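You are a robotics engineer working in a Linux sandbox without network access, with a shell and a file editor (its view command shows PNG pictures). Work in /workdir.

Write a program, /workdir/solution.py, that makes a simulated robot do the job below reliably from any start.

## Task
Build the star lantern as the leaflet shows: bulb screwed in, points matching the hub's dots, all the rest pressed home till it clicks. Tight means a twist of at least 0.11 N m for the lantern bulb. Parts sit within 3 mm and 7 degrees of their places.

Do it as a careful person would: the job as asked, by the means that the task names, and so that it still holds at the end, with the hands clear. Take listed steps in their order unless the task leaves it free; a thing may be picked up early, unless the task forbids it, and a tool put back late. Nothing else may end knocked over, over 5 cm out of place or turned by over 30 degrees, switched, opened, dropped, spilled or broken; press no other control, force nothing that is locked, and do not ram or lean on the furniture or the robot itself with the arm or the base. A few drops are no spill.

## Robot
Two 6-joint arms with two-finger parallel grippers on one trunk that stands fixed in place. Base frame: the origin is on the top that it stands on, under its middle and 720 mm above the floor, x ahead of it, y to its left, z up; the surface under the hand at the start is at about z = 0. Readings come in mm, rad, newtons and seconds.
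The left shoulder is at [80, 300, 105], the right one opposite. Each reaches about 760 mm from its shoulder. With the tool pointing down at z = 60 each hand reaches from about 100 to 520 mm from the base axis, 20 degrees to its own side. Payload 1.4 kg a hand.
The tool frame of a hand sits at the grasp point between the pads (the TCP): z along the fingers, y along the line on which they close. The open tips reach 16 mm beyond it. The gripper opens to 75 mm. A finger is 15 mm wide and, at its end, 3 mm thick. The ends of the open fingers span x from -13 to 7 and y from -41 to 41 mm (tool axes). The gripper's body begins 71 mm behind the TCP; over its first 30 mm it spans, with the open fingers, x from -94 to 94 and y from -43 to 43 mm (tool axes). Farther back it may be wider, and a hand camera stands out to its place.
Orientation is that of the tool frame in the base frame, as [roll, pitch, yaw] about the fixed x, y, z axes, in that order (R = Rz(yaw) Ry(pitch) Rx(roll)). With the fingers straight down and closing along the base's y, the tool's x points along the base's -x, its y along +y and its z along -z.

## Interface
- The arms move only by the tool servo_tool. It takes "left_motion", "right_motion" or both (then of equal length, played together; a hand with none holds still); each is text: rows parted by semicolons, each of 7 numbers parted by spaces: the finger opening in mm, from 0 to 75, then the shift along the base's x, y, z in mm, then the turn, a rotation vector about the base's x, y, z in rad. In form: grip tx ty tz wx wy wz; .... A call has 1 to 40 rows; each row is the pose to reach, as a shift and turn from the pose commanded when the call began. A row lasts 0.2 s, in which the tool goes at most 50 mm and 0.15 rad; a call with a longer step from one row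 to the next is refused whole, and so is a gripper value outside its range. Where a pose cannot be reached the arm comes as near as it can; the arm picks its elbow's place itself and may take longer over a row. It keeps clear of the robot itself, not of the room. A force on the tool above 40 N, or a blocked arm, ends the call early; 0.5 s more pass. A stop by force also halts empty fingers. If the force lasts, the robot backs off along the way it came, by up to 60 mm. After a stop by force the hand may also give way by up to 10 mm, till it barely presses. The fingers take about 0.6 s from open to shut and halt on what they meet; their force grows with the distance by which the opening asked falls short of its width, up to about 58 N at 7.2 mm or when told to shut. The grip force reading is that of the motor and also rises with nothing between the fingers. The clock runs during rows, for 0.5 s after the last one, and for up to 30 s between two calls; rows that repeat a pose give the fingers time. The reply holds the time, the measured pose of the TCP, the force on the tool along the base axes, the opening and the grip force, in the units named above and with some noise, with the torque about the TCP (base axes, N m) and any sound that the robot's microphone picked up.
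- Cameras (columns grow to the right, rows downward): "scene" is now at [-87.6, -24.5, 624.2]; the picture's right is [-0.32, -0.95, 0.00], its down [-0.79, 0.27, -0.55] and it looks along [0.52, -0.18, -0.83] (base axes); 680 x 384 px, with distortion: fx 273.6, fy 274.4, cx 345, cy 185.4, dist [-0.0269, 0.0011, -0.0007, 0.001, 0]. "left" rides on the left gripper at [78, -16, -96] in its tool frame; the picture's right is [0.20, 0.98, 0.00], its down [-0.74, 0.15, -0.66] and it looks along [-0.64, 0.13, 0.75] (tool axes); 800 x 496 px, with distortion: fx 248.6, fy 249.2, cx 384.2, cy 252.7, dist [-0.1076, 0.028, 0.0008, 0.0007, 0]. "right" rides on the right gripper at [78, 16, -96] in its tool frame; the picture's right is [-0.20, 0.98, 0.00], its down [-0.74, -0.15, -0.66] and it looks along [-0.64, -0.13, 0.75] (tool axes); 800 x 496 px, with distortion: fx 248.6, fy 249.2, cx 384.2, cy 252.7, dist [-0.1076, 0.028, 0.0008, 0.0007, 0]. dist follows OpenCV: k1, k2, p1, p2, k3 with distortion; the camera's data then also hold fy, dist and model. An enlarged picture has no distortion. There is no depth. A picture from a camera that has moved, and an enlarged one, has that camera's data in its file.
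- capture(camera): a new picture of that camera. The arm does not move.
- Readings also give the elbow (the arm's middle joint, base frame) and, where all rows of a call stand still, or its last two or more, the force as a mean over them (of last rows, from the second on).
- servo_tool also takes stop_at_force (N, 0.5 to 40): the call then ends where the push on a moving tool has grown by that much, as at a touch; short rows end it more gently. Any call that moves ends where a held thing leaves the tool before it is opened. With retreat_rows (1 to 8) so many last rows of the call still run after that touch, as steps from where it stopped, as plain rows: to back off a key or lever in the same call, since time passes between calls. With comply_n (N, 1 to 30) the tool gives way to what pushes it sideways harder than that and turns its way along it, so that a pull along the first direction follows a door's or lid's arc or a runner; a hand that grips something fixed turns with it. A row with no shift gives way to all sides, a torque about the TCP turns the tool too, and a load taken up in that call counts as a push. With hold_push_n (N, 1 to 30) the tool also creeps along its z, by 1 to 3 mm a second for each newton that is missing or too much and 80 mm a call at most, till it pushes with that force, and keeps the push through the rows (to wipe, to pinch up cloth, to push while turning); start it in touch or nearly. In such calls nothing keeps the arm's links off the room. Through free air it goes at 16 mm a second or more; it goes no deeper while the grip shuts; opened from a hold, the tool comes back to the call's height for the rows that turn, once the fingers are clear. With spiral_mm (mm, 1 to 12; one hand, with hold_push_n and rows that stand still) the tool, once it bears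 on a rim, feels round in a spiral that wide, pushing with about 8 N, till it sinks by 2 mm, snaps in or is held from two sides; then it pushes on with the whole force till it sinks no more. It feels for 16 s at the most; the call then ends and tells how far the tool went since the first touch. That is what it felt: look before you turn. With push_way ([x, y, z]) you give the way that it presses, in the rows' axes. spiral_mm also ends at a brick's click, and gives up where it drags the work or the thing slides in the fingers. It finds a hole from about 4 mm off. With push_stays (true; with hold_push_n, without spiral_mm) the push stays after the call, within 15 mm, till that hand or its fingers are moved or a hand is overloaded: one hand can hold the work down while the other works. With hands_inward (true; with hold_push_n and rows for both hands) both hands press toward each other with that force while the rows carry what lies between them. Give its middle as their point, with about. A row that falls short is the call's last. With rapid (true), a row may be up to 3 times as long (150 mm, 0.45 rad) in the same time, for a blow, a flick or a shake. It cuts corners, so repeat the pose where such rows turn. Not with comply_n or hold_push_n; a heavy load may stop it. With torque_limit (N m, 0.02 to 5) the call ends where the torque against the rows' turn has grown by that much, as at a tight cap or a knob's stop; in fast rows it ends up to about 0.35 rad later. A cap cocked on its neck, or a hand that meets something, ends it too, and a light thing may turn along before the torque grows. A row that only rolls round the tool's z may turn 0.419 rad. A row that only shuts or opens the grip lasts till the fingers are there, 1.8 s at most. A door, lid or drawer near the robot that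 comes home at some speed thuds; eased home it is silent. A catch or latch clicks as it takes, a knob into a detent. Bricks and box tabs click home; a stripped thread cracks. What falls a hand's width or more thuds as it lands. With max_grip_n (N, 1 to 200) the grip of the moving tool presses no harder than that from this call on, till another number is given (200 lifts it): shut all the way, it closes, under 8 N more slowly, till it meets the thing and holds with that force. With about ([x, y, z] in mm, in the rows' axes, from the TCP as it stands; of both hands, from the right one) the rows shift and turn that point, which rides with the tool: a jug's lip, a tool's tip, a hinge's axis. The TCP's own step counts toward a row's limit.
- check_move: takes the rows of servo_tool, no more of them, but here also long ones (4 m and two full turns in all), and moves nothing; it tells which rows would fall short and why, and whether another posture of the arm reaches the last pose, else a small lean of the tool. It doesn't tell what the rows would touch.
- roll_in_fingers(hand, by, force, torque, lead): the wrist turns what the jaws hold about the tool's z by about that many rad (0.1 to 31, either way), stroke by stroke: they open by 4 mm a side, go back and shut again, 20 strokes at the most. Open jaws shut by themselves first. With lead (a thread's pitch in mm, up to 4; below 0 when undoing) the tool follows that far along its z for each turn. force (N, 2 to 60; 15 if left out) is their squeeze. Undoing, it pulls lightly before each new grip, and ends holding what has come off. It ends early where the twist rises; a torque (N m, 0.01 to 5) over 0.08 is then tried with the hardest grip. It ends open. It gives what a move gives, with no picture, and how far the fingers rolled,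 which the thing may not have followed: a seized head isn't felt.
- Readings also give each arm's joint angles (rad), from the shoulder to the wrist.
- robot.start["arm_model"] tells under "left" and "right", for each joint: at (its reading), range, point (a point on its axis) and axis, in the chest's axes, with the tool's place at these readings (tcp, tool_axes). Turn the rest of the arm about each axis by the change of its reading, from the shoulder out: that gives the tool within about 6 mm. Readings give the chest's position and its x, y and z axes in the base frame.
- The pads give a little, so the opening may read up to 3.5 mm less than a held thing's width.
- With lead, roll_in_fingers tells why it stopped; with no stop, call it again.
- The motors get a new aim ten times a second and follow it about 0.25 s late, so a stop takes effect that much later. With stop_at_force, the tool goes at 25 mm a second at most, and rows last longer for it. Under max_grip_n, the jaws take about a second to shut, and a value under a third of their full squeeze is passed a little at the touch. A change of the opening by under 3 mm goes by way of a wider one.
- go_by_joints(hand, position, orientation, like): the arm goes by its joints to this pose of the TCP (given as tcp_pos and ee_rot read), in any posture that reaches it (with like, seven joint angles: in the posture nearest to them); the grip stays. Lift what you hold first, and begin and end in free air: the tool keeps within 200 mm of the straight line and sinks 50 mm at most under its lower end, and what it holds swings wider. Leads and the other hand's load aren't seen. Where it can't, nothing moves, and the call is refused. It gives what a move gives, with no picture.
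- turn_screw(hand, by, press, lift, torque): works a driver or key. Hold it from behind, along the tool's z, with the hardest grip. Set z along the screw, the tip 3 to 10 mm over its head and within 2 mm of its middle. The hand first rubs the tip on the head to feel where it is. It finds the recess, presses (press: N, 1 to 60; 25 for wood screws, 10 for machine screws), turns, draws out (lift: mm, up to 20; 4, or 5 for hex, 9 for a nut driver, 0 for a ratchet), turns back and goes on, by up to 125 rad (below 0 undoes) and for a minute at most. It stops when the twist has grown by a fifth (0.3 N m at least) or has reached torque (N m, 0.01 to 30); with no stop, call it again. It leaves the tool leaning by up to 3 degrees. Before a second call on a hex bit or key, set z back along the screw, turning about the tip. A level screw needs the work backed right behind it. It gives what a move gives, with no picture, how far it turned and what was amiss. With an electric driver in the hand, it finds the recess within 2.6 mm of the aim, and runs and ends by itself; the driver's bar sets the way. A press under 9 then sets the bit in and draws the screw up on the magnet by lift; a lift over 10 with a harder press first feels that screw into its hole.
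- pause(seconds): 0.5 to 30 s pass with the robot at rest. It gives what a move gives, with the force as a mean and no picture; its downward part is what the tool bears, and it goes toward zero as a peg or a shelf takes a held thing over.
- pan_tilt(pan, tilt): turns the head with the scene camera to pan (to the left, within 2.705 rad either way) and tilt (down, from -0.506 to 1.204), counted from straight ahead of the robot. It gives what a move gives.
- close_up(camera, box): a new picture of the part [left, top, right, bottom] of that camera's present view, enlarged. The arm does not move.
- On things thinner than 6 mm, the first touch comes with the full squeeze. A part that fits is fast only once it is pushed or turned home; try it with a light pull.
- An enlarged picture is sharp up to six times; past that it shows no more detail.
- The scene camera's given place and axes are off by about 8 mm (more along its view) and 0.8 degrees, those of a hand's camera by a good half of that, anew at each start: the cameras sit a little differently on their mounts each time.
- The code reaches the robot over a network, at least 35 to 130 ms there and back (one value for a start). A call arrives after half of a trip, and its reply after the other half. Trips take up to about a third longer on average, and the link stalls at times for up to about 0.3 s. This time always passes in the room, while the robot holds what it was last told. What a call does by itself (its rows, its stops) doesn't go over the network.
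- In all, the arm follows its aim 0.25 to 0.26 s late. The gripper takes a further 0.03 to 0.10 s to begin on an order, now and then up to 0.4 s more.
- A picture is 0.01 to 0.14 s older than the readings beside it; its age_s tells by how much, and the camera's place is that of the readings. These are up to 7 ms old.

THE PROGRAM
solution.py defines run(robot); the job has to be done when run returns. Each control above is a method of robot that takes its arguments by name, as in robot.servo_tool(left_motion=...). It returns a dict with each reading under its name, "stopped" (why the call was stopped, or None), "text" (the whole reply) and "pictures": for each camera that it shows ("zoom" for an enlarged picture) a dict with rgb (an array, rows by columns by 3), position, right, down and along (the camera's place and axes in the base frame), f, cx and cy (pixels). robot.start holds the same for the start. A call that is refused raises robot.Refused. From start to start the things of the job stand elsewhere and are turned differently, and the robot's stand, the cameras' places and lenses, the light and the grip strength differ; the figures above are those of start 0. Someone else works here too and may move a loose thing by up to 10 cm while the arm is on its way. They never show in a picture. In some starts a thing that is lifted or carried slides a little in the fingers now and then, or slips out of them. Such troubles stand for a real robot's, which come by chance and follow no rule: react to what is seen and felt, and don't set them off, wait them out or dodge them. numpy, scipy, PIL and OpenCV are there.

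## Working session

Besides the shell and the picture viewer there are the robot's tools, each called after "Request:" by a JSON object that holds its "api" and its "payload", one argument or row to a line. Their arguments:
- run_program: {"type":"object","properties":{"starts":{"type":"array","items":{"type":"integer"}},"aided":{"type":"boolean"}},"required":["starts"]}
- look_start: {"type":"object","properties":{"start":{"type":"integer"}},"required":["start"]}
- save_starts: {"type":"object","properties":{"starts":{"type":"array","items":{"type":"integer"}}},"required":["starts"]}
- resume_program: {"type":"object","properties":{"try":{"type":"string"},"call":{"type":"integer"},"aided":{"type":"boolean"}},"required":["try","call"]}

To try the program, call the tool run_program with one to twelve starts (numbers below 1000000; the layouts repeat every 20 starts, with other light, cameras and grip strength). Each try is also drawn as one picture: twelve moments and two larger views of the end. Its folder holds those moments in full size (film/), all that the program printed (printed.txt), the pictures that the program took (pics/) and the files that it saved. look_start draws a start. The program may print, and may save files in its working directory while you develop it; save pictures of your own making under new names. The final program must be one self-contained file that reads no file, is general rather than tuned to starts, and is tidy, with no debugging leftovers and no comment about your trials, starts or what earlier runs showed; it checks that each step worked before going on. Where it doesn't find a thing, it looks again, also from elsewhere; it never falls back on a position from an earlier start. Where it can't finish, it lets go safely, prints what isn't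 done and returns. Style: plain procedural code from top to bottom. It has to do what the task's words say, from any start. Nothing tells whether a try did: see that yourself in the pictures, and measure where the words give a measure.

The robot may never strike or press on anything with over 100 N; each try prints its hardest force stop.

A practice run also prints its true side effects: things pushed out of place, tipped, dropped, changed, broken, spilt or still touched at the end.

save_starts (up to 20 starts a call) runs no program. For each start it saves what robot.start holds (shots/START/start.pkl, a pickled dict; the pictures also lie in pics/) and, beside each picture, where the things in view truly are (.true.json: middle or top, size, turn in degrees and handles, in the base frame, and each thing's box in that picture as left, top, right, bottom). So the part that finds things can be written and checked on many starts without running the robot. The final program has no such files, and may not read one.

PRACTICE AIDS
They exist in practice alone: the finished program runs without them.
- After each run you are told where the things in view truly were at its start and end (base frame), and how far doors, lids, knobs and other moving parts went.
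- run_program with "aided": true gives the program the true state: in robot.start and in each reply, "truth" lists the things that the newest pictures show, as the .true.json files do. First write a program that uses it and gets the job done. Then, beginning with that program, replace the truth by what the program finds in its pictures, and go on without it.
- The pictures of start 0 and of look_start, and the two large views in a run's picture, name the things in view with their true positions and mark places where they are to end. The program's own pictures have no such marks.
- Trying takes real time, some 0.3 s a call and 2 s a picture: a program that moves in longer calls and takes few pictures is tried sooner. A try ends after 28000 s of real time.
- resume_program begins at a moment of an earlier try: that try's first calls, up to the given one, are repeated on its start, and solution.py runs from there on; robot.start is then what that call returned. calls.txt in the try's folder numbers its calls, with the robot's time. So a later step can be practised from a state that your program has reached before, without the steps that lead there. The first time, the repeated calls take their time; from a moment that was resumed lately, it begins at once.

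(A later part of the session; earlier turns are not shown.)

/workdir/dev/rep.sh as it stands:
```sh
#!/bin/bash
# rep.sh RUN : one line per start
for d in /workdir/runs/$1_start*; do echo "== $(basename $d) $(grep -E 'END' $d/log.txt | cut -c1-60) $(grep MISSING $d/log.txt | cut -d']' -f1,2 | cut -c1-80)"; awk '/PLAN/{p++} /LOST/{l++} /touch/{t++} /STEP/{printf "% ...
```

Request:
{"api": "run_program", "payload": {
  "starts": [304,324,312,313,314,315,316,317,318,319,328,331]
}}

```text
start 304: the program ran to its end; ended at 746 s after 559 calls; force stops 0; side effects: none; picture: runs/034_start304/film.png
truly, at the start (base frame, mm): red star point middle [398.0, 180.0, 22.0], turned 9.0 degrees; yellow star point middle [170.0, -21.0, 21.0], turned -83.0 degrees; yellow star point middle [288.0, 167.0, 22.0], turned -115.0 degrees; green star point middle [484.0, 326.0, 22.0], turned 163.0 degrees; green star point middle [130.0, 181.0, 14.0], turned 65.0 degrees; lantern bulb middle [180.0, -111.0, 26.0], turned -115.0 degrees; short battery middle [256.0, -290.0, 24.0], turned -150.0 degrees; short battery middle [454.0, -218.0, 24.0], turned 175.0 degrees; locking ring middle [359.0, -191.0, 19.0], turned 23.0 degrees; lantern dome middle [389.0, -332.0, 39.0], turned -28.0 degrees; tassel middle [327.0, -492.0, 9.0], turned -14.0 degrees; tassel middle [145.0, -279.0, 9.0], turned 175.0 degrees; star lantern leaflet middle [603.0, -360.0, 133.0], turned -90.0 degrees; lantern hub middle [327.0, -50.0, 19.0], turned -90.0 degrees; black project board middle [335.0, -50.0, 15.0], turned -90.0 degrees; small yellow t-shirt middle [606.0, 29.0, 32.0], its own corners (two of the hem, then the upper outer ends) [[527.0, 25.0, 1.0], [599.0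, 33.0, 1.0], [655.0, -69.0, 1.0], [551.0, 106.0, 1.0]], the middle of its top edge [690.0, 6.0, 5.0], 21% lying open
truly, at the end (base frame, mm): red star point middle [413.0, -49.0, 22.0], turned -89.0 degrees; yellow star point middle [357.0, 26.0, 22.0], turned -18.0 degrees; yellow star point middle [357.0, -125.0, 22.0], turned -162.0 degrees; green star point middle [269.0, -96.0, 22.0], turned 126.0 degrees; green star point middle [269.0, -4.0, 22.0], turned 55.0 degrees; locking ring middle [333.0, -50.0, 32.0], turned 24.0 degrees; lantern dome middle [333.0, -50.0, 55.0], turned 77.0 degrees; tassel middle [216.0, 33.0, 22.0], turned 56.0 degrees; tassel middle [217.0, -133.0, 22.0], turned 126.0 degrees; hanging loop middle [459.0, -49.0, 30.0], turned -89.0 degrees
The lantern is built.

start 324: the program ran to its end; ended at 800 s after 590 calls; force stops 0; side effects: none; picture: runs/034_start324/film.png
truly, at the start (base frame, mm): red star point middle [398.0, 180.0, 22.0], turned 9.0 degrees; yellow star point middle [170.0, -21.0, 21.0], turned -83.0 degrees; yellow star point middle [288.0, 167.0, 22.0], turned -115.0 degrees; green star point middle [484.0, 326.0, 22.0], turned 163.0 degrees; green star point middle [130.0, 181.0, 14.0], turned 65.0 degrees; lantern bulb middle [180.0, -111.0, 26.0], turned -115.0 degrees; short battery middle [256.0, -290.0, 24.0], turned -150.0 degrees; short battery middle [454.0, -218.0, 24.0], turned 175.0 degrees; locking ring middle [359.0, -191.0, 19.0], turned 23.0 degrees; lantern dome middle [389.0, -332.0, 39.0], turned -28.0 degrees; tassel middle [327.0, -492.0, 9.0], turned -14.0 degrees; tassel middle [145.0, -279.0, 9.0], turned 175.0 degrees; star lantern leaflet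 middle [603.0, -360.0, 133.0], turned -90.0 degrees; lantern hub middle [327.0, -50.0, 19.0], turned -90.0 degrees; black project board middle [335.0, -50.0, 15.0], turned -90.0 degrees; small yellow t-shirt middle [606.0, 29.0, 32.0], its own corners (two of the hem, then the upper outer ends) [[527.0, 25.0, 1.0], [599.0, 33.0, 1.0], [655.0, -69.0, 1.0], [551.0, 106.0, 1.0]], the middle of its top edge [690.0, 6.0, 5.0], 21% lying open
truly, at the end (base frame, mm): red star point middle [413.0, -49.0, 22.0], turned -89.0 degrees; yellow star point middle [357.0, 26.0, 22.0], turned -18.0 degrees; yellow star point middle [357.0, -125.0, 22.0], turned -162.0 degrees; green star point middle [268.0, -4.0, 22.0], turned 56.0 degrees; green star point middle [269.0, -96.0, 22.0], turned 126.0 degrees; locking ring middle [333.0, -49.0, 32.0], turned 56.0 degrees; lantern dome middle [333.0, -49.0, 55.0], turned 79.0 degrees; tassel middle [216.0, 33.0, 22.0], turned 54.0 degrees; tassel middle [217.0, -133.0, 23.0], turned 125.0 degrees; hanging loop middle [459.0, -48.0, 30.0], turned -89.0 degrees
The lantern is built.

start 312: the program ran to its end; ended at 863 s after 618 calls; force stops 0; side effects: none; picture: runs/034_start312/film.png
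truly, at the start (base frame, mm): red star point middle [328.0, -41.0, 22.0], turned -81.0 degrees; yellow star point middle [457.0, -36.0, 22.0], turned 134.0 degrees; yellow star point middle [235.0, 131.0, 22.0], turned -32.0 degrees; green star point middle [406.0, 206.0, 17.0], turned 44.0 degrees; green star point middle [155.0, -130.0, 13.0], turned -132.0 degrees; lantern bulb middle [520.0, -202.0, 26.0], turned 69.0 degrees; short battery middle [283.0, -364.0, 24.0], turned 57.0 degrees; short battery middle [292.0, -619.0, 15.0], turned 151.0 degrees; locking ring middle [394.0, -631.0, 10.0], turned -57.0 degrees; lantern dome middle [72.0, -478.0, 30.0], turned -116.0 degrees; tassel middle [382.0, -404.0, 18.0], turned 83.0 degrees; tassel middle [176.0, -331.0, 9.0], turned -140.0 degrees; hanging loop middle [276.0, -530.0, 30.0], turned -90.0 degrees; lantern hub middle [377.0, -200.0, 19.0], turned -90.0 degrees; black project board middle [385.0, -200.0, 15.0], turned -90.0 degrees; small yellow t-shirt middle [656.0, -121.0, 32.0], its own corners (two of the hem, then the upper outer ends) [[577.0, -125.0, 1.0], [649.0, -117.0, 1.0], [705.0, -219.0, 1.0], [601.0, -44.0, 1.0]], the middle of its top edge [740.0, -144.0, 5.0], 21% lying open
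truly, at the end (base frame, mm): red star point middle [463.0, -199.0, 22.0], turned -89.0 degrees; yellow star point middle [408.0, -125.0, 22.0], turned -18.0 degrees; yellow star point middle [408.0, -275.0, 22.0], turned -162.0 degrees; green star point middle [320.0, -247.0, 22.0], turned 127.0 degrees; green star point middle [319.0, -154.0, 22.0], turned 54.0 degrees; locking ring middle [384.0, -200.0, 32.0], turned -120.0 degrees; lantern dome middle [384.0, -200.0, 55.0], turned 3.0 degrees; tassel middle [268.0, -285.0, 22.0], turned 126.0 degrees; tassel middle [267.0, -117.0, 22.0], turned 54.0 degrees; hanging loop middle [510.0, -199.0, 30.0], turned -90.0 degrees; lantern hub middle [378.0, -200.0, 19.0], turned -90.0 degrees; black project board middle [385.0, -200.0, 15.0], turned -90.0 degrees
The lantern is built.

start 313: the program ran to its end; ended at 784 s after 572 calls; force stops 0; side effects: none; picture: runs/034_start313/film.png
truly, at the start (base frame, mm): red star point middle [478.0, 209.0, 22.0], turned -18.0 degrees; yellow star point middle [203.0, 166.0, 18.0], turned 132.0 degrees; yellow star point middle [213.0, -19.0, 20.0], turned 106.0 degrees; green star point middle [374.0, 289.0, 20.0], turned -178.0 degrees; green star point middle [339.0, 168.0, 22.0], turned 87.0 degrees; lantern bulb middle [466.0, -111.0, 26.0], turned -113.0 degrees; short battery middle [463.0, -148.0, 24.0], turned -57.0 degrees; locking ring middle [318.0, -233.0, 19.0], turned 83.0 degrees; lantern dome middle [426.0, -362.0, 39.0], turned 17.0 degrees; tassel middle [414.0, -529.0, 9.0], turned 2.0 degrees; tassel middle [494.0, -225.0, 18.0], turned 121.0 degrees; hanging loop middle [276.0, -430.0, 30.0], turned -90.0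 degrees; lantern hub middle [377.0, -100.0, 19.0], turned -90.0 degrees; black project board middle [385.0, -100.0, 15.0], turned -90.0 degrees; star lantern leaflet middle [653.0, -410.0, 133.0], turned -90.0 degrees; small yellow t-shirt middle [656.0, -21.0, 32.0], its own corners (two of the hem, then the upper outer ends) [[577.0, -25.0, 1.0], [649.0, -17.0, 1.0], [705.0, -119.0, 1.0], [601.0, 56.0, 1.0]], the middle of its top edge [740.0, -44.0, 5.0], 21% lying open
truly, at the end (base frame, mm): red star point middle [462.0, -99.0, 22.0], turned -88.0 degrees; yellow star point middle [407.0, -25.0, 22.0], turned -18.0 degrees; yellow star point middle [407.0, -175.0, 22.0], turned -163.0 degrees; green star point middle [318.0, -55.0, 22.0], turned 56.0 degrees; green star point middle [319.0, -147.0, 22.0], turned 126.0 degrees; locking ring middle [383.0, -100.0, 32.0], turned 54.0 degrees; lantern dome middle [383.0, -100.0, 55.0], turned -145.0 degrees; tassel middle [266.0, -18.0, 22.0], turned 53.0 degrees; tassel middle [268.0, -186.0, 22.0], turned 127.0 degrees; hanging loop middle [509.0, -98.0, 30.0], turned -89.0 degrees
The lantern is built.

start 314: the program ran to its end; ended at 947 s after 658 calls; force stops 0; side effects: none; picture: runs/034_start314/film.png
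truly, at the start (base frame, mm): red star point middle [490.0, 445.0, 22.0], turned -153.0 degrees; yellow star point middle [406.0, 313.0, 22.0], turned -179.0 degrees; yellow star point middle [373.0, 550.0, 18.0], turned 179.0 degrees; green star point middle [260.0, 297.0, 22.0], turned -37.0 degrees; green star point middle [162.0, 303.0, 19.0], turned 177.0 degrees; lantern bulb middle [272.0, -184.0, 26.0], turned 11.0 degrees; short battery middle [334.0, -149.0, 24.0], turned -148.0 degrees; short battery middle [236.0, -302.0, 15.0], turned 115.0 degrees; locking ring middle [355.0, -65.0, 19.0], turned -90.0 degrees; lantern dome middle [436.0, -228.0, 39.0], turned 26.0 degrees; tassel middle [118.0, 121.0, 9.0], turned -23.0 degrees; tassel middle [109.0, -28.0, 9.0], turned -60.0 degrees; hanging loop middle [226.0, -180.0, 30.0], turned -90.0 degrees; lantern hub middle [327.0, 150.0, 19.0], turned -90.0 degrees; black project board middle [335.0, 150.0, 15.0], turned -90.0 degrees; small yellow t-shirt middle [606.0, 229.0, 32.0], its own corners (two of the hem, then the upper outer ends) [[527.0, 225.0, 1.0], [599.0, 233.0, 1.0], [655.0, 131.0, 1.0], [551.0, 306.0, 1.0]], the middle of its top edge [690.0, 206.0, 5.0], 21% lying open
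truly, at the end (base frame, mm): red star point middle [412.0, 151.0, 22.0], turned -89.0 degrees; yellow star point middle [357.0, 225.0, 22.0], turned -18.0 degrees; yellow star point middle [358.0, 75.0, 22.0], turned -163.0 degrees; green star point middle [268.0, 195.0, 22.0], turned 56.0 degrees; green star point middle [270.0, 102.0, 22.0], turned 128.0 degrees; locking ring middle [333.0, 150.0, 32.0], turned 61.0 degrees; lantern dome middle [333.0, 150.0, 55.0], turned 12.0 degrees; tassel middle [218.0, 64.0, 22.0], turned 126.0 degrees; tassel middle [215.0, 232.0, 22.0], turned 55.0 degrees; hanging loop middle [458.0, 152.0, 30.0], turned -88.0 degrees; star lantern leaflet middle [603.0, -160.0, 133.0], turned -90.0 degrees; lantern hub middle [327.0, 150.0, 19.0], turned -89.0 degrees; black project board middle [335.0, 150.0, 15.0], turned -90.0 degrees
The lantern is built.

start 315: the program ran to its end; ended at 796 s after 610 calls; force stops 0; side effects: none; picture: runs/034_start315/film.png
truly, at the start (base frame, mm): red star point middle [393.0, 290.0, 20.0], turned 2.0 degrees; yellow star point middle [514.0, 319.0, 13.0], turned 108.0 degrees; yellow star point middle [187.0, -33.0, 15.0], turned 118.0 degrees; green star point middle [194.0, 144.0, 16.0], turned 145.0 degrees; green star point middle [571.0, 177.0, 16.0], turned -3.0 degrees; lantern bulb middle [338.0, -185.0, 26.0], turned -26.0 degrees; short battery middle [505.0, -33.0, 24.0], turned 171.0 degrees; short battery middle [216.0, -242.0, 15.0], turned -107.0 degrees; locking ring middle [405.0, -315.0, 19.0], turned -90.0 degrees; lantern dome middle [499.0, -211.0, 39.0], turned 3.0 degrees; tassel middle [225.0, -202.0, 17.0], turned 91.0 degrees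; tassel middle [351.0, -524.0, 9.0], turned 29.0 degrees; hanging loop middle [276.0, -430.0, 30.0], turned -90.0 degrees; lantern hub middle [377.0, -100.0, 19.0], turned -90.0 degrees; black project board middle [385.0, -100.0, 15.0], turned -90.0 degrees; star lantern leaflet middle [653.0, -410.0, 133.0], turned -90.0 degrees
truly, at the end (base frame, mm): red star point middle [462.0, -99.0, 22.0], turned -90.0 degrees; yellow star point middle [408.0, -175.0, 22.0], turned -162.0 degrees; yellow star point middle [408.0, -25.0, 22.0], turned -18.0 degrees; green star point middle [319.0, -54.0, 22.0], turned 55.0 degrees; green star point middle [319.0, -146.0, 22.0], turned 125.0 degrees; short battery middle [384.0, -118.0, 30.0], turned -166.0 degrees; locking ring middle [384.0, -100.0, 32.0], turned -90.0 degrees; lantern dome middle [384.0, -100.0, 55.0], turned 19.0 degrees; tassel middle [267.0, -16.0, 22.0], turned 52.0 degrees; tassel middle [267.0, -183.0, 22.0], turned 126.0 degrees; hanging loop middle [509.0, -99.0, 30.0], turned -88.0 degrees
The lantern is built.

start 316: the program ran to its end; ended at 796 s after 599 calls; force stops 0; side effects: none; picture: runs/034_start316/film.png
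truly, at the start (base frame, mm): red star point middle [565.0, 149.0, 19.0], turned -74.0 degrees; yellow star point middle [461.0, 25.0, 22.0], turned 96.0 degrees; yellow star point middle [244.0, 173.0, 22.0], turned -31.0 degrees; green star point middle [524.0, 257.0, 22.0], turned 103.0 degrees; green star point middle [138.0, -15.0, 13.0], turned -97.0 degrees; lantern bulb middle [234.0, -173.0, 26.0], turned -14.0 degrees; short battery middle [460.0, -499.0, 6.0], turned -180.0 degrees; short battery middle [344.0, -430.0, 24.0], turned -161.0 degrees; locking ring middle [411.0, -284.0, 19.0], turned 180.0 degrees; lantern dome middle [275.0, -270.0, 39.0], turned -66.0 degrees; tassel middle [182.0, -48.0, 9.0], turned 149.0 degrees; tassel middle [404.0, -515.0, 12.0], turned -2.0 degrees; hanging loop middle [276.0, -430.0, 30.0], turned -90.0 degrees; lantern hub middle [377.0, -100.0, 19.0], turned -90.0 degrees; black project board middle [385.0, -100.0, 15.0], turned -90.0 degrees; small yellow t-shirt middle [656.0, -21.0, 32.0], its own corners (two of the hem, then the upper outer ends) [[577.0, -25.0, 1.0], [649.0, -17.0, 1.0], [705.0, -119.0, 1.0], [601.0, 56.0, 1.0]], the middle of its top edge [740.0, -44.0, 5.0], 21% lying open
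truly, at the end (base frame, mm): red star point middle [462.0, -100.0, 22.0], turned -90.0 degrees; yellow star point middle [408.0, -25.0, 22.0], turned -18.0 degrees; yellow star point middle [408.0, -175.0, 22.0], turned -162.0 degrees; green star point middle [318.0, -55.0, 22.0], turned 55.0 degrees; green star point middle [319.0, -146.0, 22.0], turned 125.0 degrees; locking ring middle [383.0, -100.0, 32.0], turned -180.0 degrees; lantern dome middle [383.0, -100.0, 55.0], turned 67.0 degrees; tassel middle [267.0, -183.0, 22.0], turned 125.0 degrees; tassel middle [266.0, -18.0, 22.0], turned 54.0 degrees; hanging loop middle [509.0, -100.0, 30.0], turned -89.0 degrees
The lantern is built.

start 317: the program ran to its end; ended at 773 s after 591 calls; force stops 0; side effects: none; picture: runs/034_start317/film.png
truly, at the start (base frame, mm): red star point middle [531.0, 190.0, 20.0], turned -156.0 degrees; yellow star point middle [384.0, 241.0, 13.0], turned -105.0 degrees; yellow star point middle [223.0, -64.0, 22.0], turned 76.0 degrees; green star point middle [210.0, 38.0, 18.0], turned 173.0 degrees; green star point middle [348.0, -38.0, 22.0], turned -134.0 degrees; lantern bulb middle [466.0, -453.0, 26.0], turned 38.0 degrees; short battery middle [493.0, -348.0, 24.0], turned 37.0 degrees; short battery middle [251.0, -418.0, 24.0], turned 2.0 degrees; locking ring middle [230.0, -253.0, 19.0], turned 54.0 degrees; lantern dome middle [444.0, -615.0, 35.0], turned 70.0 degrees; tassel middle [186.0, -478.0, 9.0], turned -173.0 degrees; tassel middle [329.0, -507.0, 18.0], turned 19.0 degrees; hanging loop middle [276.0, -530.0, 30.0], turned -90.0 degrees; lantern hub middle [377.0, -200.0, 19.0], turned -90.0 degrees; black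 project board middle [385.0, -200.0, 15.0], turned -90.0 degrees
truly, at the end (base frame, mm): red star point middle [462.0, -198.0, 22.0], turned -88.0 degrees; yellow star point middle [408.0, -274.0, 22.0], turned -161.0 degrees; yellow star point middle [407.0, -124.0, 22.0], turned -17.0 degrees; green star point middle [319.0, -247.0, 22.0], turned 128.0 degrees; green star point middle [317.0, -154.0, 22.0], turned 56.0 degrees; locking ring middle [383.0, -200.0, 32.0], turned 99.0 degrees; lantern dome middle [383.0, -200.0, 55.0], turned 122.0 degrees; tassel middle [265.0, -118.0, 22.0], turned 54.0 degrees; tassel middle [268.0, -286.0, 22.0], turned 127.0 degrees; hanging loop middle [509.0, -196.0, 30.0], turned -90.0 degrees; lantern hub middle [377.0, -200.0, 19.0], turned -89.0 degrees; black project board middle [385.0, -199.0, 15.0], turned -90.0 degrees
The lantern is built.

start 318: the program ran to its end; ended at 735 s after 539 calls; force stops 0; side effects: none; picture: runs/034_start318/film.png
truly, at the start (base frame, mm): red star point middle [146.0, 127.0, 17.0], turned -108.0 degrees; yellow star point middle [417.0, -68.0, 22.0], turned 8.0 degrees; yellow star point middle [170.0, -193.0, 21.0], turned -78.0 degrees; green star point middle [302.0, -41.0, 22.0], turned -166.0 degrees; green star point middle [316.0, 199.0, 13.0], turned -39.0 degrees; lantern bulb middle [433.0, -381.0, 26.0], turned 5.0 degrees; short battery middle [291.0, -371.0, 24.0], turned 111.0 degrees; short battery middle [183.0, -639.0, 15.0], turned 179.0 degrees; locking ring middle [355.0, -465.0, 19.0], turned -90.0 degrees; lantern dome middle [418.0, -606.0, 39.0], turned -67.0 degrees; tassel middle [200.0, -302.0, 18.0], turned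 -67.0 degrees; tassel middle [134.0, -473.0, 9.0], turned -83.0 degrees; hanging loop middle [226.0, -580.0, 30.0], turned -90.0 degrees; lantern hub middle [327.0, -250.0, 19.0], turned -90.0 degrees; black project board middle [335.0, -250.0, 15.0], turned -90.0 degrees; small yellow t-shirt middle [606.0, -171.0, 32.0], its own corners (two of the hem, then the upper outer ends) [[527.0, -175.0, 1.0], [599.0, -167.0, 1.0], [655.0, -269.0, 1.0], [551.0, -94.0, 1.0]], the middle of its top edge [690.0, -194.0, 5.0], 21% lying open
truly, at the end (base frame, mm): red star point middle [412.0, -249.0, 22.0], turned -88.0 degrees; yellow star point middle [357.0, -175.0, 22.0], turned -18.0 degrees; yellow star point middle [358.0, -325.0, 22.0], turned -162.0 degrees; green star point middle [268.0, -205.0, 22.0], turned 56.0 degrees; green star point middle [270.0, -298.0, 22.0], turned 128.0 degrees; locking ring middle [333.0, -250.0, 32.0], turned -89.0 degrees; lantern dome middle [333.0, -250.0, 55.0], turned 40.0 degrees; tassel middle [219.0, -337.0, 22.0], turned 125.0 degrees; tassel middle [215.0, -169.0, 22.0], turned 55.0 degrees; hanging loop middle [459.0, -248.0, 30.0], turned -89.0 degrees; lantern hub middle [327.0, -250.0, 19.0], turned -89.0 degrees; black project board middle [335.0, -250.0, 15.0], turned -90.0 degrees
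The lantern is built.

start 319: the program ran to its end; ended at 812 s after 597 calls; force stops 0; side effects: none; picture: runs/034_start319/film.png
truly, at the start (base frame, mm): red star point middle [480.0, 44.0, 16.0], turned -69.0 degrees; yellow star point middle [224.0, -41.0, 22.0], turned 128.0 degrees; yellow star point middle [192.0, 140.0, 22.0], turned 169.0 degrees; green star point middle [386.0, 175.0, 22.0], turned -138.0 degrees; green star point middle [374.0, -120.0, 22.0], turned 180.0 degrees; lantern bulb middle [413.0, -321.0, 26.0], turned -25.0 degrees; short battery middle [231.0, -304.0, 24.0], turned -155.0 degrees; short battery middle [406.0, -361.0, 24.0], turned 104.0 degrees; locking ring middle [313.0, -391.0, 19.0], turned 86.0 degrees; lantern dome middle [361.0, -609.0, 35.0], turned 159.0 degrees; tassel middle [97.0, -577.0, 9.0], turned 178.0 degrees; tassel middle [63.0, -513.0, 9.0], turned -77.0 degrees; hanging loop middle [176.0, -530.0, 30.0], turned -90.0 degrees; lantern hub middle [277.0, -200.0, 19.0], turned -90.0 degrees; black project board middle [285.0, -200.0, 15.0], turned -90.0 degrees; small yellow t-shirt middle [556.0, -121.0, 32.0], its own corners (two of the hem, then the upper outer ends) [[477.0, -125.0, 1.0], [549.0, -117.0, 1.0], [605.0, -219.0, 1.0], [501.0, -44.0, 1.0]], the middle of its top edge [640.0, -144.0, 5.0], 21% lying open
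truly, at the end (base frame, mm): red star point middle [363.0, -200.0, 22.0], turned -89.0 degrees; yellow star point middle [307.0, -125.0, 22.0], turned -18.0 degrees; yellow star point middle [307.0, -276.0, 22.0], turned -162.0 degrees; green star point middle [220.0, -248.0, 22.0], turned 127.0 degrees; green star point middle [219.0, -154.0, 22.0], turned 53.0 degrees; locking ring middle [283.0, -201.0, 32.0], turned 85.0 degrees; lantern dome middle [283.0, -201.0, 55.0], turned -86.0 degrees; tassel middle [167.0, -117.0, 22.0], turned 57.0 degrees; tassel middle [168.0, -286.0, 22.0], turned 125.0 degrees; hanging loop middle [409.0, -200.0, 30.0], turned -90.0 degrees; lantern hub middle [278.0, -201.0, 19.0], turned -90.0 degrees; black project board middle [285.0, -200.0, 15.0], turned -90.0 degrees; star lantern leaflet middle [555.0, -566.0, 133.0], turned -90.0 degrees
The lantern is built.

start 328: the program ran to its end; ended at 743 s after 541 calls; force stops 0; side effects: none; picture: runs/034_start328/film.png
truly, at the start (base frame, mm): red star point middle [415.0, -77.0, 22.0], turned 9.0 degrees; yellow star point middle [422.0, 161.0, 22.0], turned 26.0 degrees; yellow star point middle [131.0, -107.0, 22.0], turned -135.0 degrees; green star point middle [225.0, 172.0, 22.0], turned 169.0 degrees; green star point middle [114.0, 27.0, 20.0], turned -119.0 degrees; lantern bulb middle [295.0, -623.0, 17.0], turned -131.0 degrees; short battery middle [266.0, -343.0, 24.0], turned 159.0 degrees; locking ring middle [321.0, -445.0, 19.0], turned 81.0 degrees; lantern dome middle [179.0, -600.0, 36.0], turned 88.0 degrees; tassel middle [123.0, -447.0, 18.0], turned -27.0 degrees; tassel middle [177.0, -344.0, 18.0], turned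 130.0 degrees; hanging loop middle [176.0, -530.0, 30.0], turned -90.0 degrees; lantern hub middle [277.0, -200.0, 19.0], turned -90.0 degrees; black project board middle [285.0, -200.0, 15.0], turned -90.0 degrees; small yellow t-shirt middle [556.0, -121.0, 32.0], its own corners (two of the hem, then the upper outer ends) [[477.0, -125.0, 1.0], [549.0, -117.0, 1.0], [605.0, -219.0, 1.0], [501.0, -44.0, 1.0]], the middle of its top edge [640.0, -144.0, 5.0], 21% lying open; star lantern leaflet middle [553.0, -510.0, 133.0], turned -90.0 degrees
truly, at the end (base frame, mm): red star point middle [363.0, -199.0, 22.0], turned -88.0 degrees; yellow star point middle [308.0, -275.0, 22.0], turned -162.0 degrees; yellow star point middle [308.0, -125.0, 22.0], turned -18.0 degrees; green star point middle [221.0, -248.0, 22.0], turned 128.0 degrees; green star point middle [219.0, -155.0, 22.0], turned 56.0 degrees; locking ring middle [284.0, -200.0, 32.0], turned 81.0 degrees; lantern dome middle [284.0, -200.0, 55.0], turned -144.0 degrees; tassel middle [166.0, -118.0, 22.0], turned 55.0 degrees; tassel middle [169.0, -287.0, 22.0], turned 125.0 degrees; hanging loop middle [410.0, -198.0, 30.0], turned -89.0 degrees; lantern hub middle [278.0, -200.0, 19.0], turned -90.0 degrees; black project board middle [286.0, -200.0, 15.0], turned -90.0 degrees; star lantern leaflet middle [553.0, -510.0, 133.0], turned -90.0 degrees
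The lantern is built.

start 331: the program ran to its end; ended at 991 s after 714 calls; force stops 0; side effects: none; picture: runs/034_start331/film.png
truly, at the start (base frame, mm): red star point middle [450.0, 236.0, 22.0], turned 121.0 degrees; yellow star point middle [459.0, 59.0, 22.0], turned 5.0 degrees; yellow star point middle [320.0, 297.0, 18.0], turned 80.0 degrees; green star point middle [137.0, 154.0, 13.0], turned -10.0 degrees; green star point middle [94.0, -112.0, 13.0], turned -161.0 degrees; lantern bulb middle [247.0, -506.0, 17.0], turned 4.0 degrees; short battery middle [497.0, -181.0, 24.0], turned 39.0 degrees; short battery middle [480.0, -209.0, 24.0], turned -94.0 degrees; locking ring middle [405.0, -315.0, 19.0], turned -90.0 degrees; lantern dome middle [201.0, -343.0, 36.0], turned -149.0 degrees; tassel middle [195.0, -236.0, 12.0], turned -155.0 degrees; tassel middle [262.0, -57.0, 18.0], turned 32.0 degrees; hanging loop middle [276.0, -430.0, 30.0], turned -90.0 degrees; lantern hub middle [377.0, -100.0, 19.0], turned -90.0 degrees; black project board middle [385.0, -100.0, 15.0], turned -90.0 degrees; star lantern leaflet middle [653.0, -410.0, 133.0], turned -90.0 degrees
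truly, at the end (base frame, mm): red star point middle [463.0, -99.0, 22.0], turned -89.0 degrees; yellow star point middle [408.0, -25.0, 22.0], turned -18.0 degrees; yellow star point middle [408.0, -176.0, 22.0], turned -162.0 degrees; green star point middle [319.0, -55.0, 22.0], turned 55.0 degrees; green star point middle [320.0, -147.0, 22.0], turned 127.0 degrees; locking ring middle [384.0, -100.0, 32.0], turned -90.0 degrees; lantern dome middle [384.0, -100.0, 55.0], turned 104.0 degrees; tassel middle [269.0, -186.0, 22.0], turned 126.0 degrees; tassel middle [267.0, -17.0, 22.0], turned 54.0 degrees; hanging loop middle [510.0, -98.0, 30.0], turned -89.0 degrees
The lantern is built.
```

```bash
cd /workdir/dev; ./rep.sh 034 | cut -c1-330; for d in ../runs/034_*; do echo "$(basename $d) snaps $(grep -c 'heard: snap' $d/log.txt) other: $(grep TEXT $d/log.txt | grep -v 'heard: snap' | sed -E 's/.*TEXT(\(zoom\))? //; s/\[.*//; s/row [0-9]+/row/g; s/short by.*//' | cut -c1-90 | sort | uniq -c | tr '\n' ';' | tr -s ' ') REST $(grep -c REST $d/log.txt) HB $(grep -c 'HELD BACK' $d/log.txt) LIFT $(grep -c LIFT $d/log.txt) $(grep 'twist True' $d/log.txt | sed 's/.*twist//' | cut -c1-50)"; done
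```

```text
== 034_start304 [559 746s p191] END real 1697 [58 59s p38] MISSING [
bulb:168s/p1/t1 batt:29s/p1/t1 batt:27s/p1/t1 red:65s/p2/t1 yell:34s/p1/t1 yell:68s/p3/t1 gree:31s/p1/t1 gree:33s/p1/t1 ring:33s/p1/t1 dome:52s/p1/t2 tass:59s/p2/t1 tass:55s/p1/t2 loop:28s/p1/t1 
== 034_start312 [618 863s p207] END real 1794 [64 57s p44] MISSING [
bulb:167s/p1/t1 batt:31s/p1/t1 batt:34s/p1/t1 red:31s/p1/t1 yell:72s/p2/t1 yell:35s/p1/t1 gree:39s/p1/t1 gree:65s/p2/t1 ring:31s/p1/t1 dome:34s/p1/t1 tass:156s/p3/t2 tass:79s/p3/t1 loop:28s/p1/t1 
== 034_start313 [572 784s p200] END real 1728 [80 74s p53] MISSING [
bulb:168s/p1/t1 batt:32s/p1/t1 batt:39s/p1/t1 red:61s/p2/t1 yell:43s/p1/t1 yell:38s/p1/t1 gree:39s/p1/t1 gree:72s/p3/t1 ring:27s/p2/t1 dome:42s/p1/t1 tass:51s/p2/t1 tass:66s/p2/t1 loop:27s/p1/t1 
== 034_start314 [658 946s p218] END real 2042 [91 90s p56] MISSING [
bulb:178s/p1/t1 batt:39s/p1/t1 batt:63s/p2/t1 red:32s/p1/t1 yell:37s/p1/t1 yell:68s/p2/t1 gree:35s/p1/t1 gree:56s/p2/t1 ring:39s/p1/t1 dome:38s/p1/t1 tass:99s/p2/t1 tass:113s/p3/t1 loop:54s/p1/t2 
== 034_start315 [610 796s p200] END real 1716 [57 55s p37] MISSING [
bulb:158s/p1/t1 batt:36s/p2/t1 batt:31s/p1/t1 red:70s/p2/t1 yell:66s/p1/t2 yell:68s/p2/t1 gree:36s/p1/t1 gree:99s/p4/t1/LOST1 ring:29s/p1/t1 dome:37s/p1/t1 tass:29s/p1/t1 tass:38s/p2/t1 loop:36s/p1/t1 
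== 034_start316 [599 796s p196] END real 1713 [55 56s p36] MISSING [
bulb:166s/p1/t1 batt:34s/p1/t1 batt:75s/p3/t1 red:82s/p3/t1 yell:40s/p1/t1 yell:42s/p1/t1 gree:38s/p1/t1 gree:81s/p4/t1 ring:30s/p1/t1 dome:33s/p1/t1 tass:38s/p1/t1 tass:51s/p3/t1 loop:28s/p1/t1 
== 034_start317 [591 773s p201] END real 1672 [91 88s p53] MISSING [
bulb:163s/p1/t1 batt:31s/p1/t1 batt:43s/p1/t1 red:71s/p3/t1 yell:37s/p1/t1 yell:66s/p2/t1 gree:41s/p1/t1 gree:53s/p2/t1 ring:31s/p1/t1 dome:35s/p1/t1 tass:42s/p1/t1 tass:42s/p1/t1 loop:28s/p1/t1 
== 034_start318 [539 735s p183] END real 1638 [76 74s p46] MISSING [
bulb:170s/p1/t1 batt:32s/p1/t1 batt:37s/p1/t1 red:35s/p1/t1 yell:32s/p1/t1 yell:32s/p1/t1 gree:42s/p1/t1 gree:99s/p3/t1 ring:36s/p1/t1 dome:33s/p1/t1 tass:42s/p1/t1 tass:38s/p1/t1 loop:30s/p1/t1 
== 034_start319 [597 812s p204] END real 1762 [68 59s p47] MISSING [
bulb:171s/p2/t1 batt:49s/p1/t2 batt:35s/p1/t1 red:34s/p1/t1 yell:39s/p1/t1 yell:44s/p1/t1 gree:32s/p1/t1 gree:63s/p2/t1 ring:29s/p1/t1 dome:33s/p1/t1 tass:43s/p1/t1 tass:146s/p5/t1 loop:30s/p1/t1 
== 034_start324 [590 800s p193] END real 1719 [58 62s p38] MISSING [
bulb:166s/p1/t1 batt:31s/p1/t1 batt:33s/p1/t1 red:67s/p2/t1 yell:38s/p1/t1 yell:67s/p2/t1 gree:37s/p1/t1 gree:31s/p1/t1 ring:68s/p2/t1 dome:38s/p1/t1 tass:63s/p2/t1 tass:38s/p1/t1 loop:58s/p2/t1 
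== 034_start328 [541 743s p191] END real 1576 [86 89s p53] MISSING [
bulb:174s/p1/t1 batt:30s/p1/t1 batt:33s/p1/t1 red:33s/p1/t1 yell:33s/p1/t1 yell:66s/p2/t1 gree:37s/p1/t1 gree:72s/p3/t1 ring:31s/p1/t1 dome:33s/p1/t1 tass:36s/p1/t1 tass:40s/p1/t1 loop:33s/p1/t1 
== 034_start331 [714 991s p240] END real 2119 [83 82s p50] MISSING [
bulb:160s/p1/t1 batt:33s/p1/t1 batt:38s/p1/t1 red:72s/p2/t1 yell:39s/p1/t1 yell:68s/p2/t1 gree:40s/p1/t1 gree:78s/p3/t1 ring:28s/p1/t1 dome:32s/p1/t1 tass:167s/p4/t3 tass:124s/p4/t1 loop:26s/p1/t1 
034_start304 snaps 7 other:  REST 0 HB 0 LIFT 2  True 19.9 [0.16, -0.01, 0.54] None
034_start312 snaps 7 other:  REST 0 HB 0 LIFT 1  True 2.5 [0.1, 0.18, 0.39] None
034_start313 snaps 7 other:  REST 0 HB 0 LIFT 0  True 14.9 [0.11, -0.04, 0.46] None
034_start314 snaps 7 other:  REST 0 HB 0 LIFT 1  True 15.2 [-0.06, -0.14, 0.38] None
034_start315 snaps 7 other:  1 stopped in row (left hand): the held thing left the tool; the commanded pose is now the me; REST 0 HB 0 LIFT 1  True 4.6 [0.06, -0.05, 0.51] None
034_start316 snaps 7 other:  REST 0 HB 0 LIFT 0  True 17.1 [0.06, 0.02, 0.56] None
034_start317 snaps 7 other:  REST 0 HB 0 LIFT 0  True 10.1 [0.12, -0.02, 0.46] None
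034_start318 snaps 8 other:  1 None heard: pop ; REST 0 HB 0 LIFT 0  True 14.3 [-0.03, 0.04, 0.54] None
034_start319 snaps 7 other:  REST 0 HB 0 LIFT 1  True 15.2 [0.1, -0.09, 0.4] None
034_start324 snaps 7 other:  1 None heard: pop ; 2 None right hand out of reach, approached as far as the arm can: row (row: the arm would me; REST 2 HB 0 LIFT 3  True 17.4 [0.06, -0.06, 0.49] None
034_start328 snaps 7 other:  REST 0 HB 0 LIFT 0  True 17.8 [0.01, 0.01, 0.39] None
034_start331 snaps 7 other:  2 None right hand out of reach, approached as far as the arm can: row (row: the arm would me; REST 0 HB 0 LIFT 3  True 14.7 [0.01, 0.01, 0.54] None
```

```bash
cd /workdir/dev; ls; grep -n -B8 -A8 pop ../runs/034_start318/log.txt | cut -c1-220 | head -80
```

```text
T_hanging loop.pkl
T_lantern bulb.pkl
T_lantern dome.pkl
T_locking ring.pkl
T_red star point.pkl
T_short battery.pkl
T_tassel.pkl
T_yellow star point.pkl
_t.py
a_geo.py
ana_fric.py
b_kit.py
best.sh
build.py
c_vis.py
d_arm.py
dbg.py
e1.py
e10.py
e11.py
e12.py
e2.py
e3.py
e4.py
e5.py
e6.py
e7.py
e8.py
e9.py
e_find.py
edit.py
err2.pkl
f_plan.py
fit_arm.py
fit_fing.py
fit_hub.py
fit_parts.py
g2_mount.py
g_skills.py
h_main.py
hooks.py
hubfit.pkl
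lv.py
m.py
mont.py
old1
old2
old3
old4
old5
old6
ov.py
r
rep.sh
seg.sh
sf.py
shapes.py
t1.py
t_bal.py
t_bal2.py
t_cov.py
t_err.py
t_err2.py
t_find.py
t_fing.py
t_light.py
t_maps.py
t_move.py
t_ortho.py
t_plan.py
t_seat.py
t_shape.py
t_tas.py
t_tas2.py
t_x.py
truth.py
x1.py
x2.py
x3.py
x4.py
xl.py
xlib.py
527-[531 722s p181] star 0.74 [-0.7 -1.3 -0.5] [-0.1  0.3 -0.1]
528-[531 722s p181] carrier 0.29 [-0.  -0.  -0.1]
529-[531 722s p181]   >> loop touch [-1.  -0.6  0.5] [ 8.8 -8.7 -0. ] [ 0.7   0.72 -0.  ] 12
530-[532 722s p181] TEXT None heard: snap [0.4, 0.4, -0.5] [-0.9, -1.1, 2.7]
531-[533 726s p182] held loop 0.54 [-0.  0.  0.] [ 0. -0. -0.]
532-[533 726s p182] star 0.52 [0.7 1.3 1.2] [-0.7 -1.   0.9]
533-[533 726s p182] carrier 0.49 [0.1 0.1 0.3]
534-[533 726s p182]   >> loop felt in [-0.1 -0.  -5.7] [ 0.9  0.6 -1.5]
535:[535 728s p182] TEXT None heard: pop [-0.4, 0.5, 0.2] [-1.6, -0.7, 1.7]
536-[536 729s p182] TEXT None heard: snap [0.2, -0.1, 0.3] [-1.5, -0.3, 0.8]
537-[538 731s p183] star 0.87 [ 2.1  1.2 -1.2] [-0.5 -0.   1.1]
538-[538 731s p183] RESULT loop 0.64 0.65 [-2.6  0.1  3.2] [ 0.3 -0.8 -0.5]
539-[538 731s p183] STEP loop True 30s
540-[539 735s p183] END real 1638
```

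```bash
cd /workdir/dev; grep -n -B10 -A10 pop ../runs/034_start324/log.txt | cut -c1-220 | head -80; cat build.py
```

```text
518-[530 726s p174] held tassel 0.61 [-0. -0. -0.] [ 0. -0. -0.]
519-[530 726s p174] star 0.60 [-1.   1.5  0.4] [-0.4 -0.4  0. ]
520-[530 726s p174] carrier 0.63 [-0.   0.  -0.3]
521-[530 726s p174]   >> tassel touch [-1.2 -0.   0.1] [-11.8   2.2   0.1] [-0.17 -0.98  0.01] 12
522-[532 731s p175] held tassel 0.66 [ 0. -0. -0.] [ 0. -0. -0.]
523-[532 731s p175] star 0.52 [-0.6 -0.   0.1] [-0.3 -0.5  0.2]
524-[532 731s p175] carrier 0.56 [-0.  0. -0.]
525-[532 731s p175]   >> tassel felt in [-0.  -0.2 -4.9] [-0.2  0.2 -0.4]
526-[533 731s p175] TEXT None heard: snap [0.4, -0.8, -0.3] [-3.3, 0.2, 3.7]
527-[533 732s p175]   >> tassel press 3 clicks 1 [-0.1  0.6 -5.7] [-0.1 -0.2  0. ]
528:[535 734s p175] TEXT None heard: pop [0.7, -0.8, -0.3] [0.8, -0.3, 1.2]
529-[538 738s p176] star 0.58 [-0.5  0.8  0.9] [-0.3  0.   0. ]
530-[538 738s p176] RESULT tassel 0.72 0.70 [0.4 0.3 2.9] [ 2.2 -1.5 -0.1]
531-[538 738s p176] STEP tassel True 38s
532-[538 738s p176] CHECKPOINT loop real 1585
533-[538 738s p176] PLAN loop right (13.7, 0, 0, -15) 8 6.7 True [449. -54.  25.] [0. 0. 1.]
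534-[540 741s p177]    guess loop score 0.85 quality 0.83 sure 0.84 [ 220.6 -387.2   30.6] [-0.01 -0.02  1.  ]
535-[540 741s p177]    guess loop score 0.85 quality 0.83 sure 0.84 [ 220.6 -387.2   30.6] [-0.01 -0.02  1.  ]
536-[540 741s p177] seen from above loop (array([-3.9, -6.9,  0.2]), array([-0.7,  1.5, -0.6]), 8, np.float64(1.8), np.float64(5.9))
537-[541 743s p177] moved, off by [-0.1 -1.1 -0.4] [0.3 0.4 0.1]
538-[542 743s p178] approach 12 quality 0.77 off [-1.   0.9  0.3]
import sys,re
# build.py final | build.py dev [extra.py]
src=''
for f in 'a_geo b_kit c_vis d_arm e_find f_plan g_skills g2_mount h_main'.split():
    t=open('/workdir/dev/%s.py'%f).read()
    t=re.sub(r'^from [a-h]2?_\w+ import \*\n','',t,flags=re.M)
    src+=t.strip('\n')+'\n\n\n'
if sys.argv[1]=='final':
    src=re.sub(r'^ *dbg_\w+\(.*\n','',src,flags=re.M)
else:
    src+=open('/workdir/dev/hooks.py').read()
    for f in sys.argv[2:]: src+='\n'+open(f).read()
open('/workdir/solution.py','w').write(src.rstrip('\n')+'\n')
compile(src,'solution.py','exec')
```

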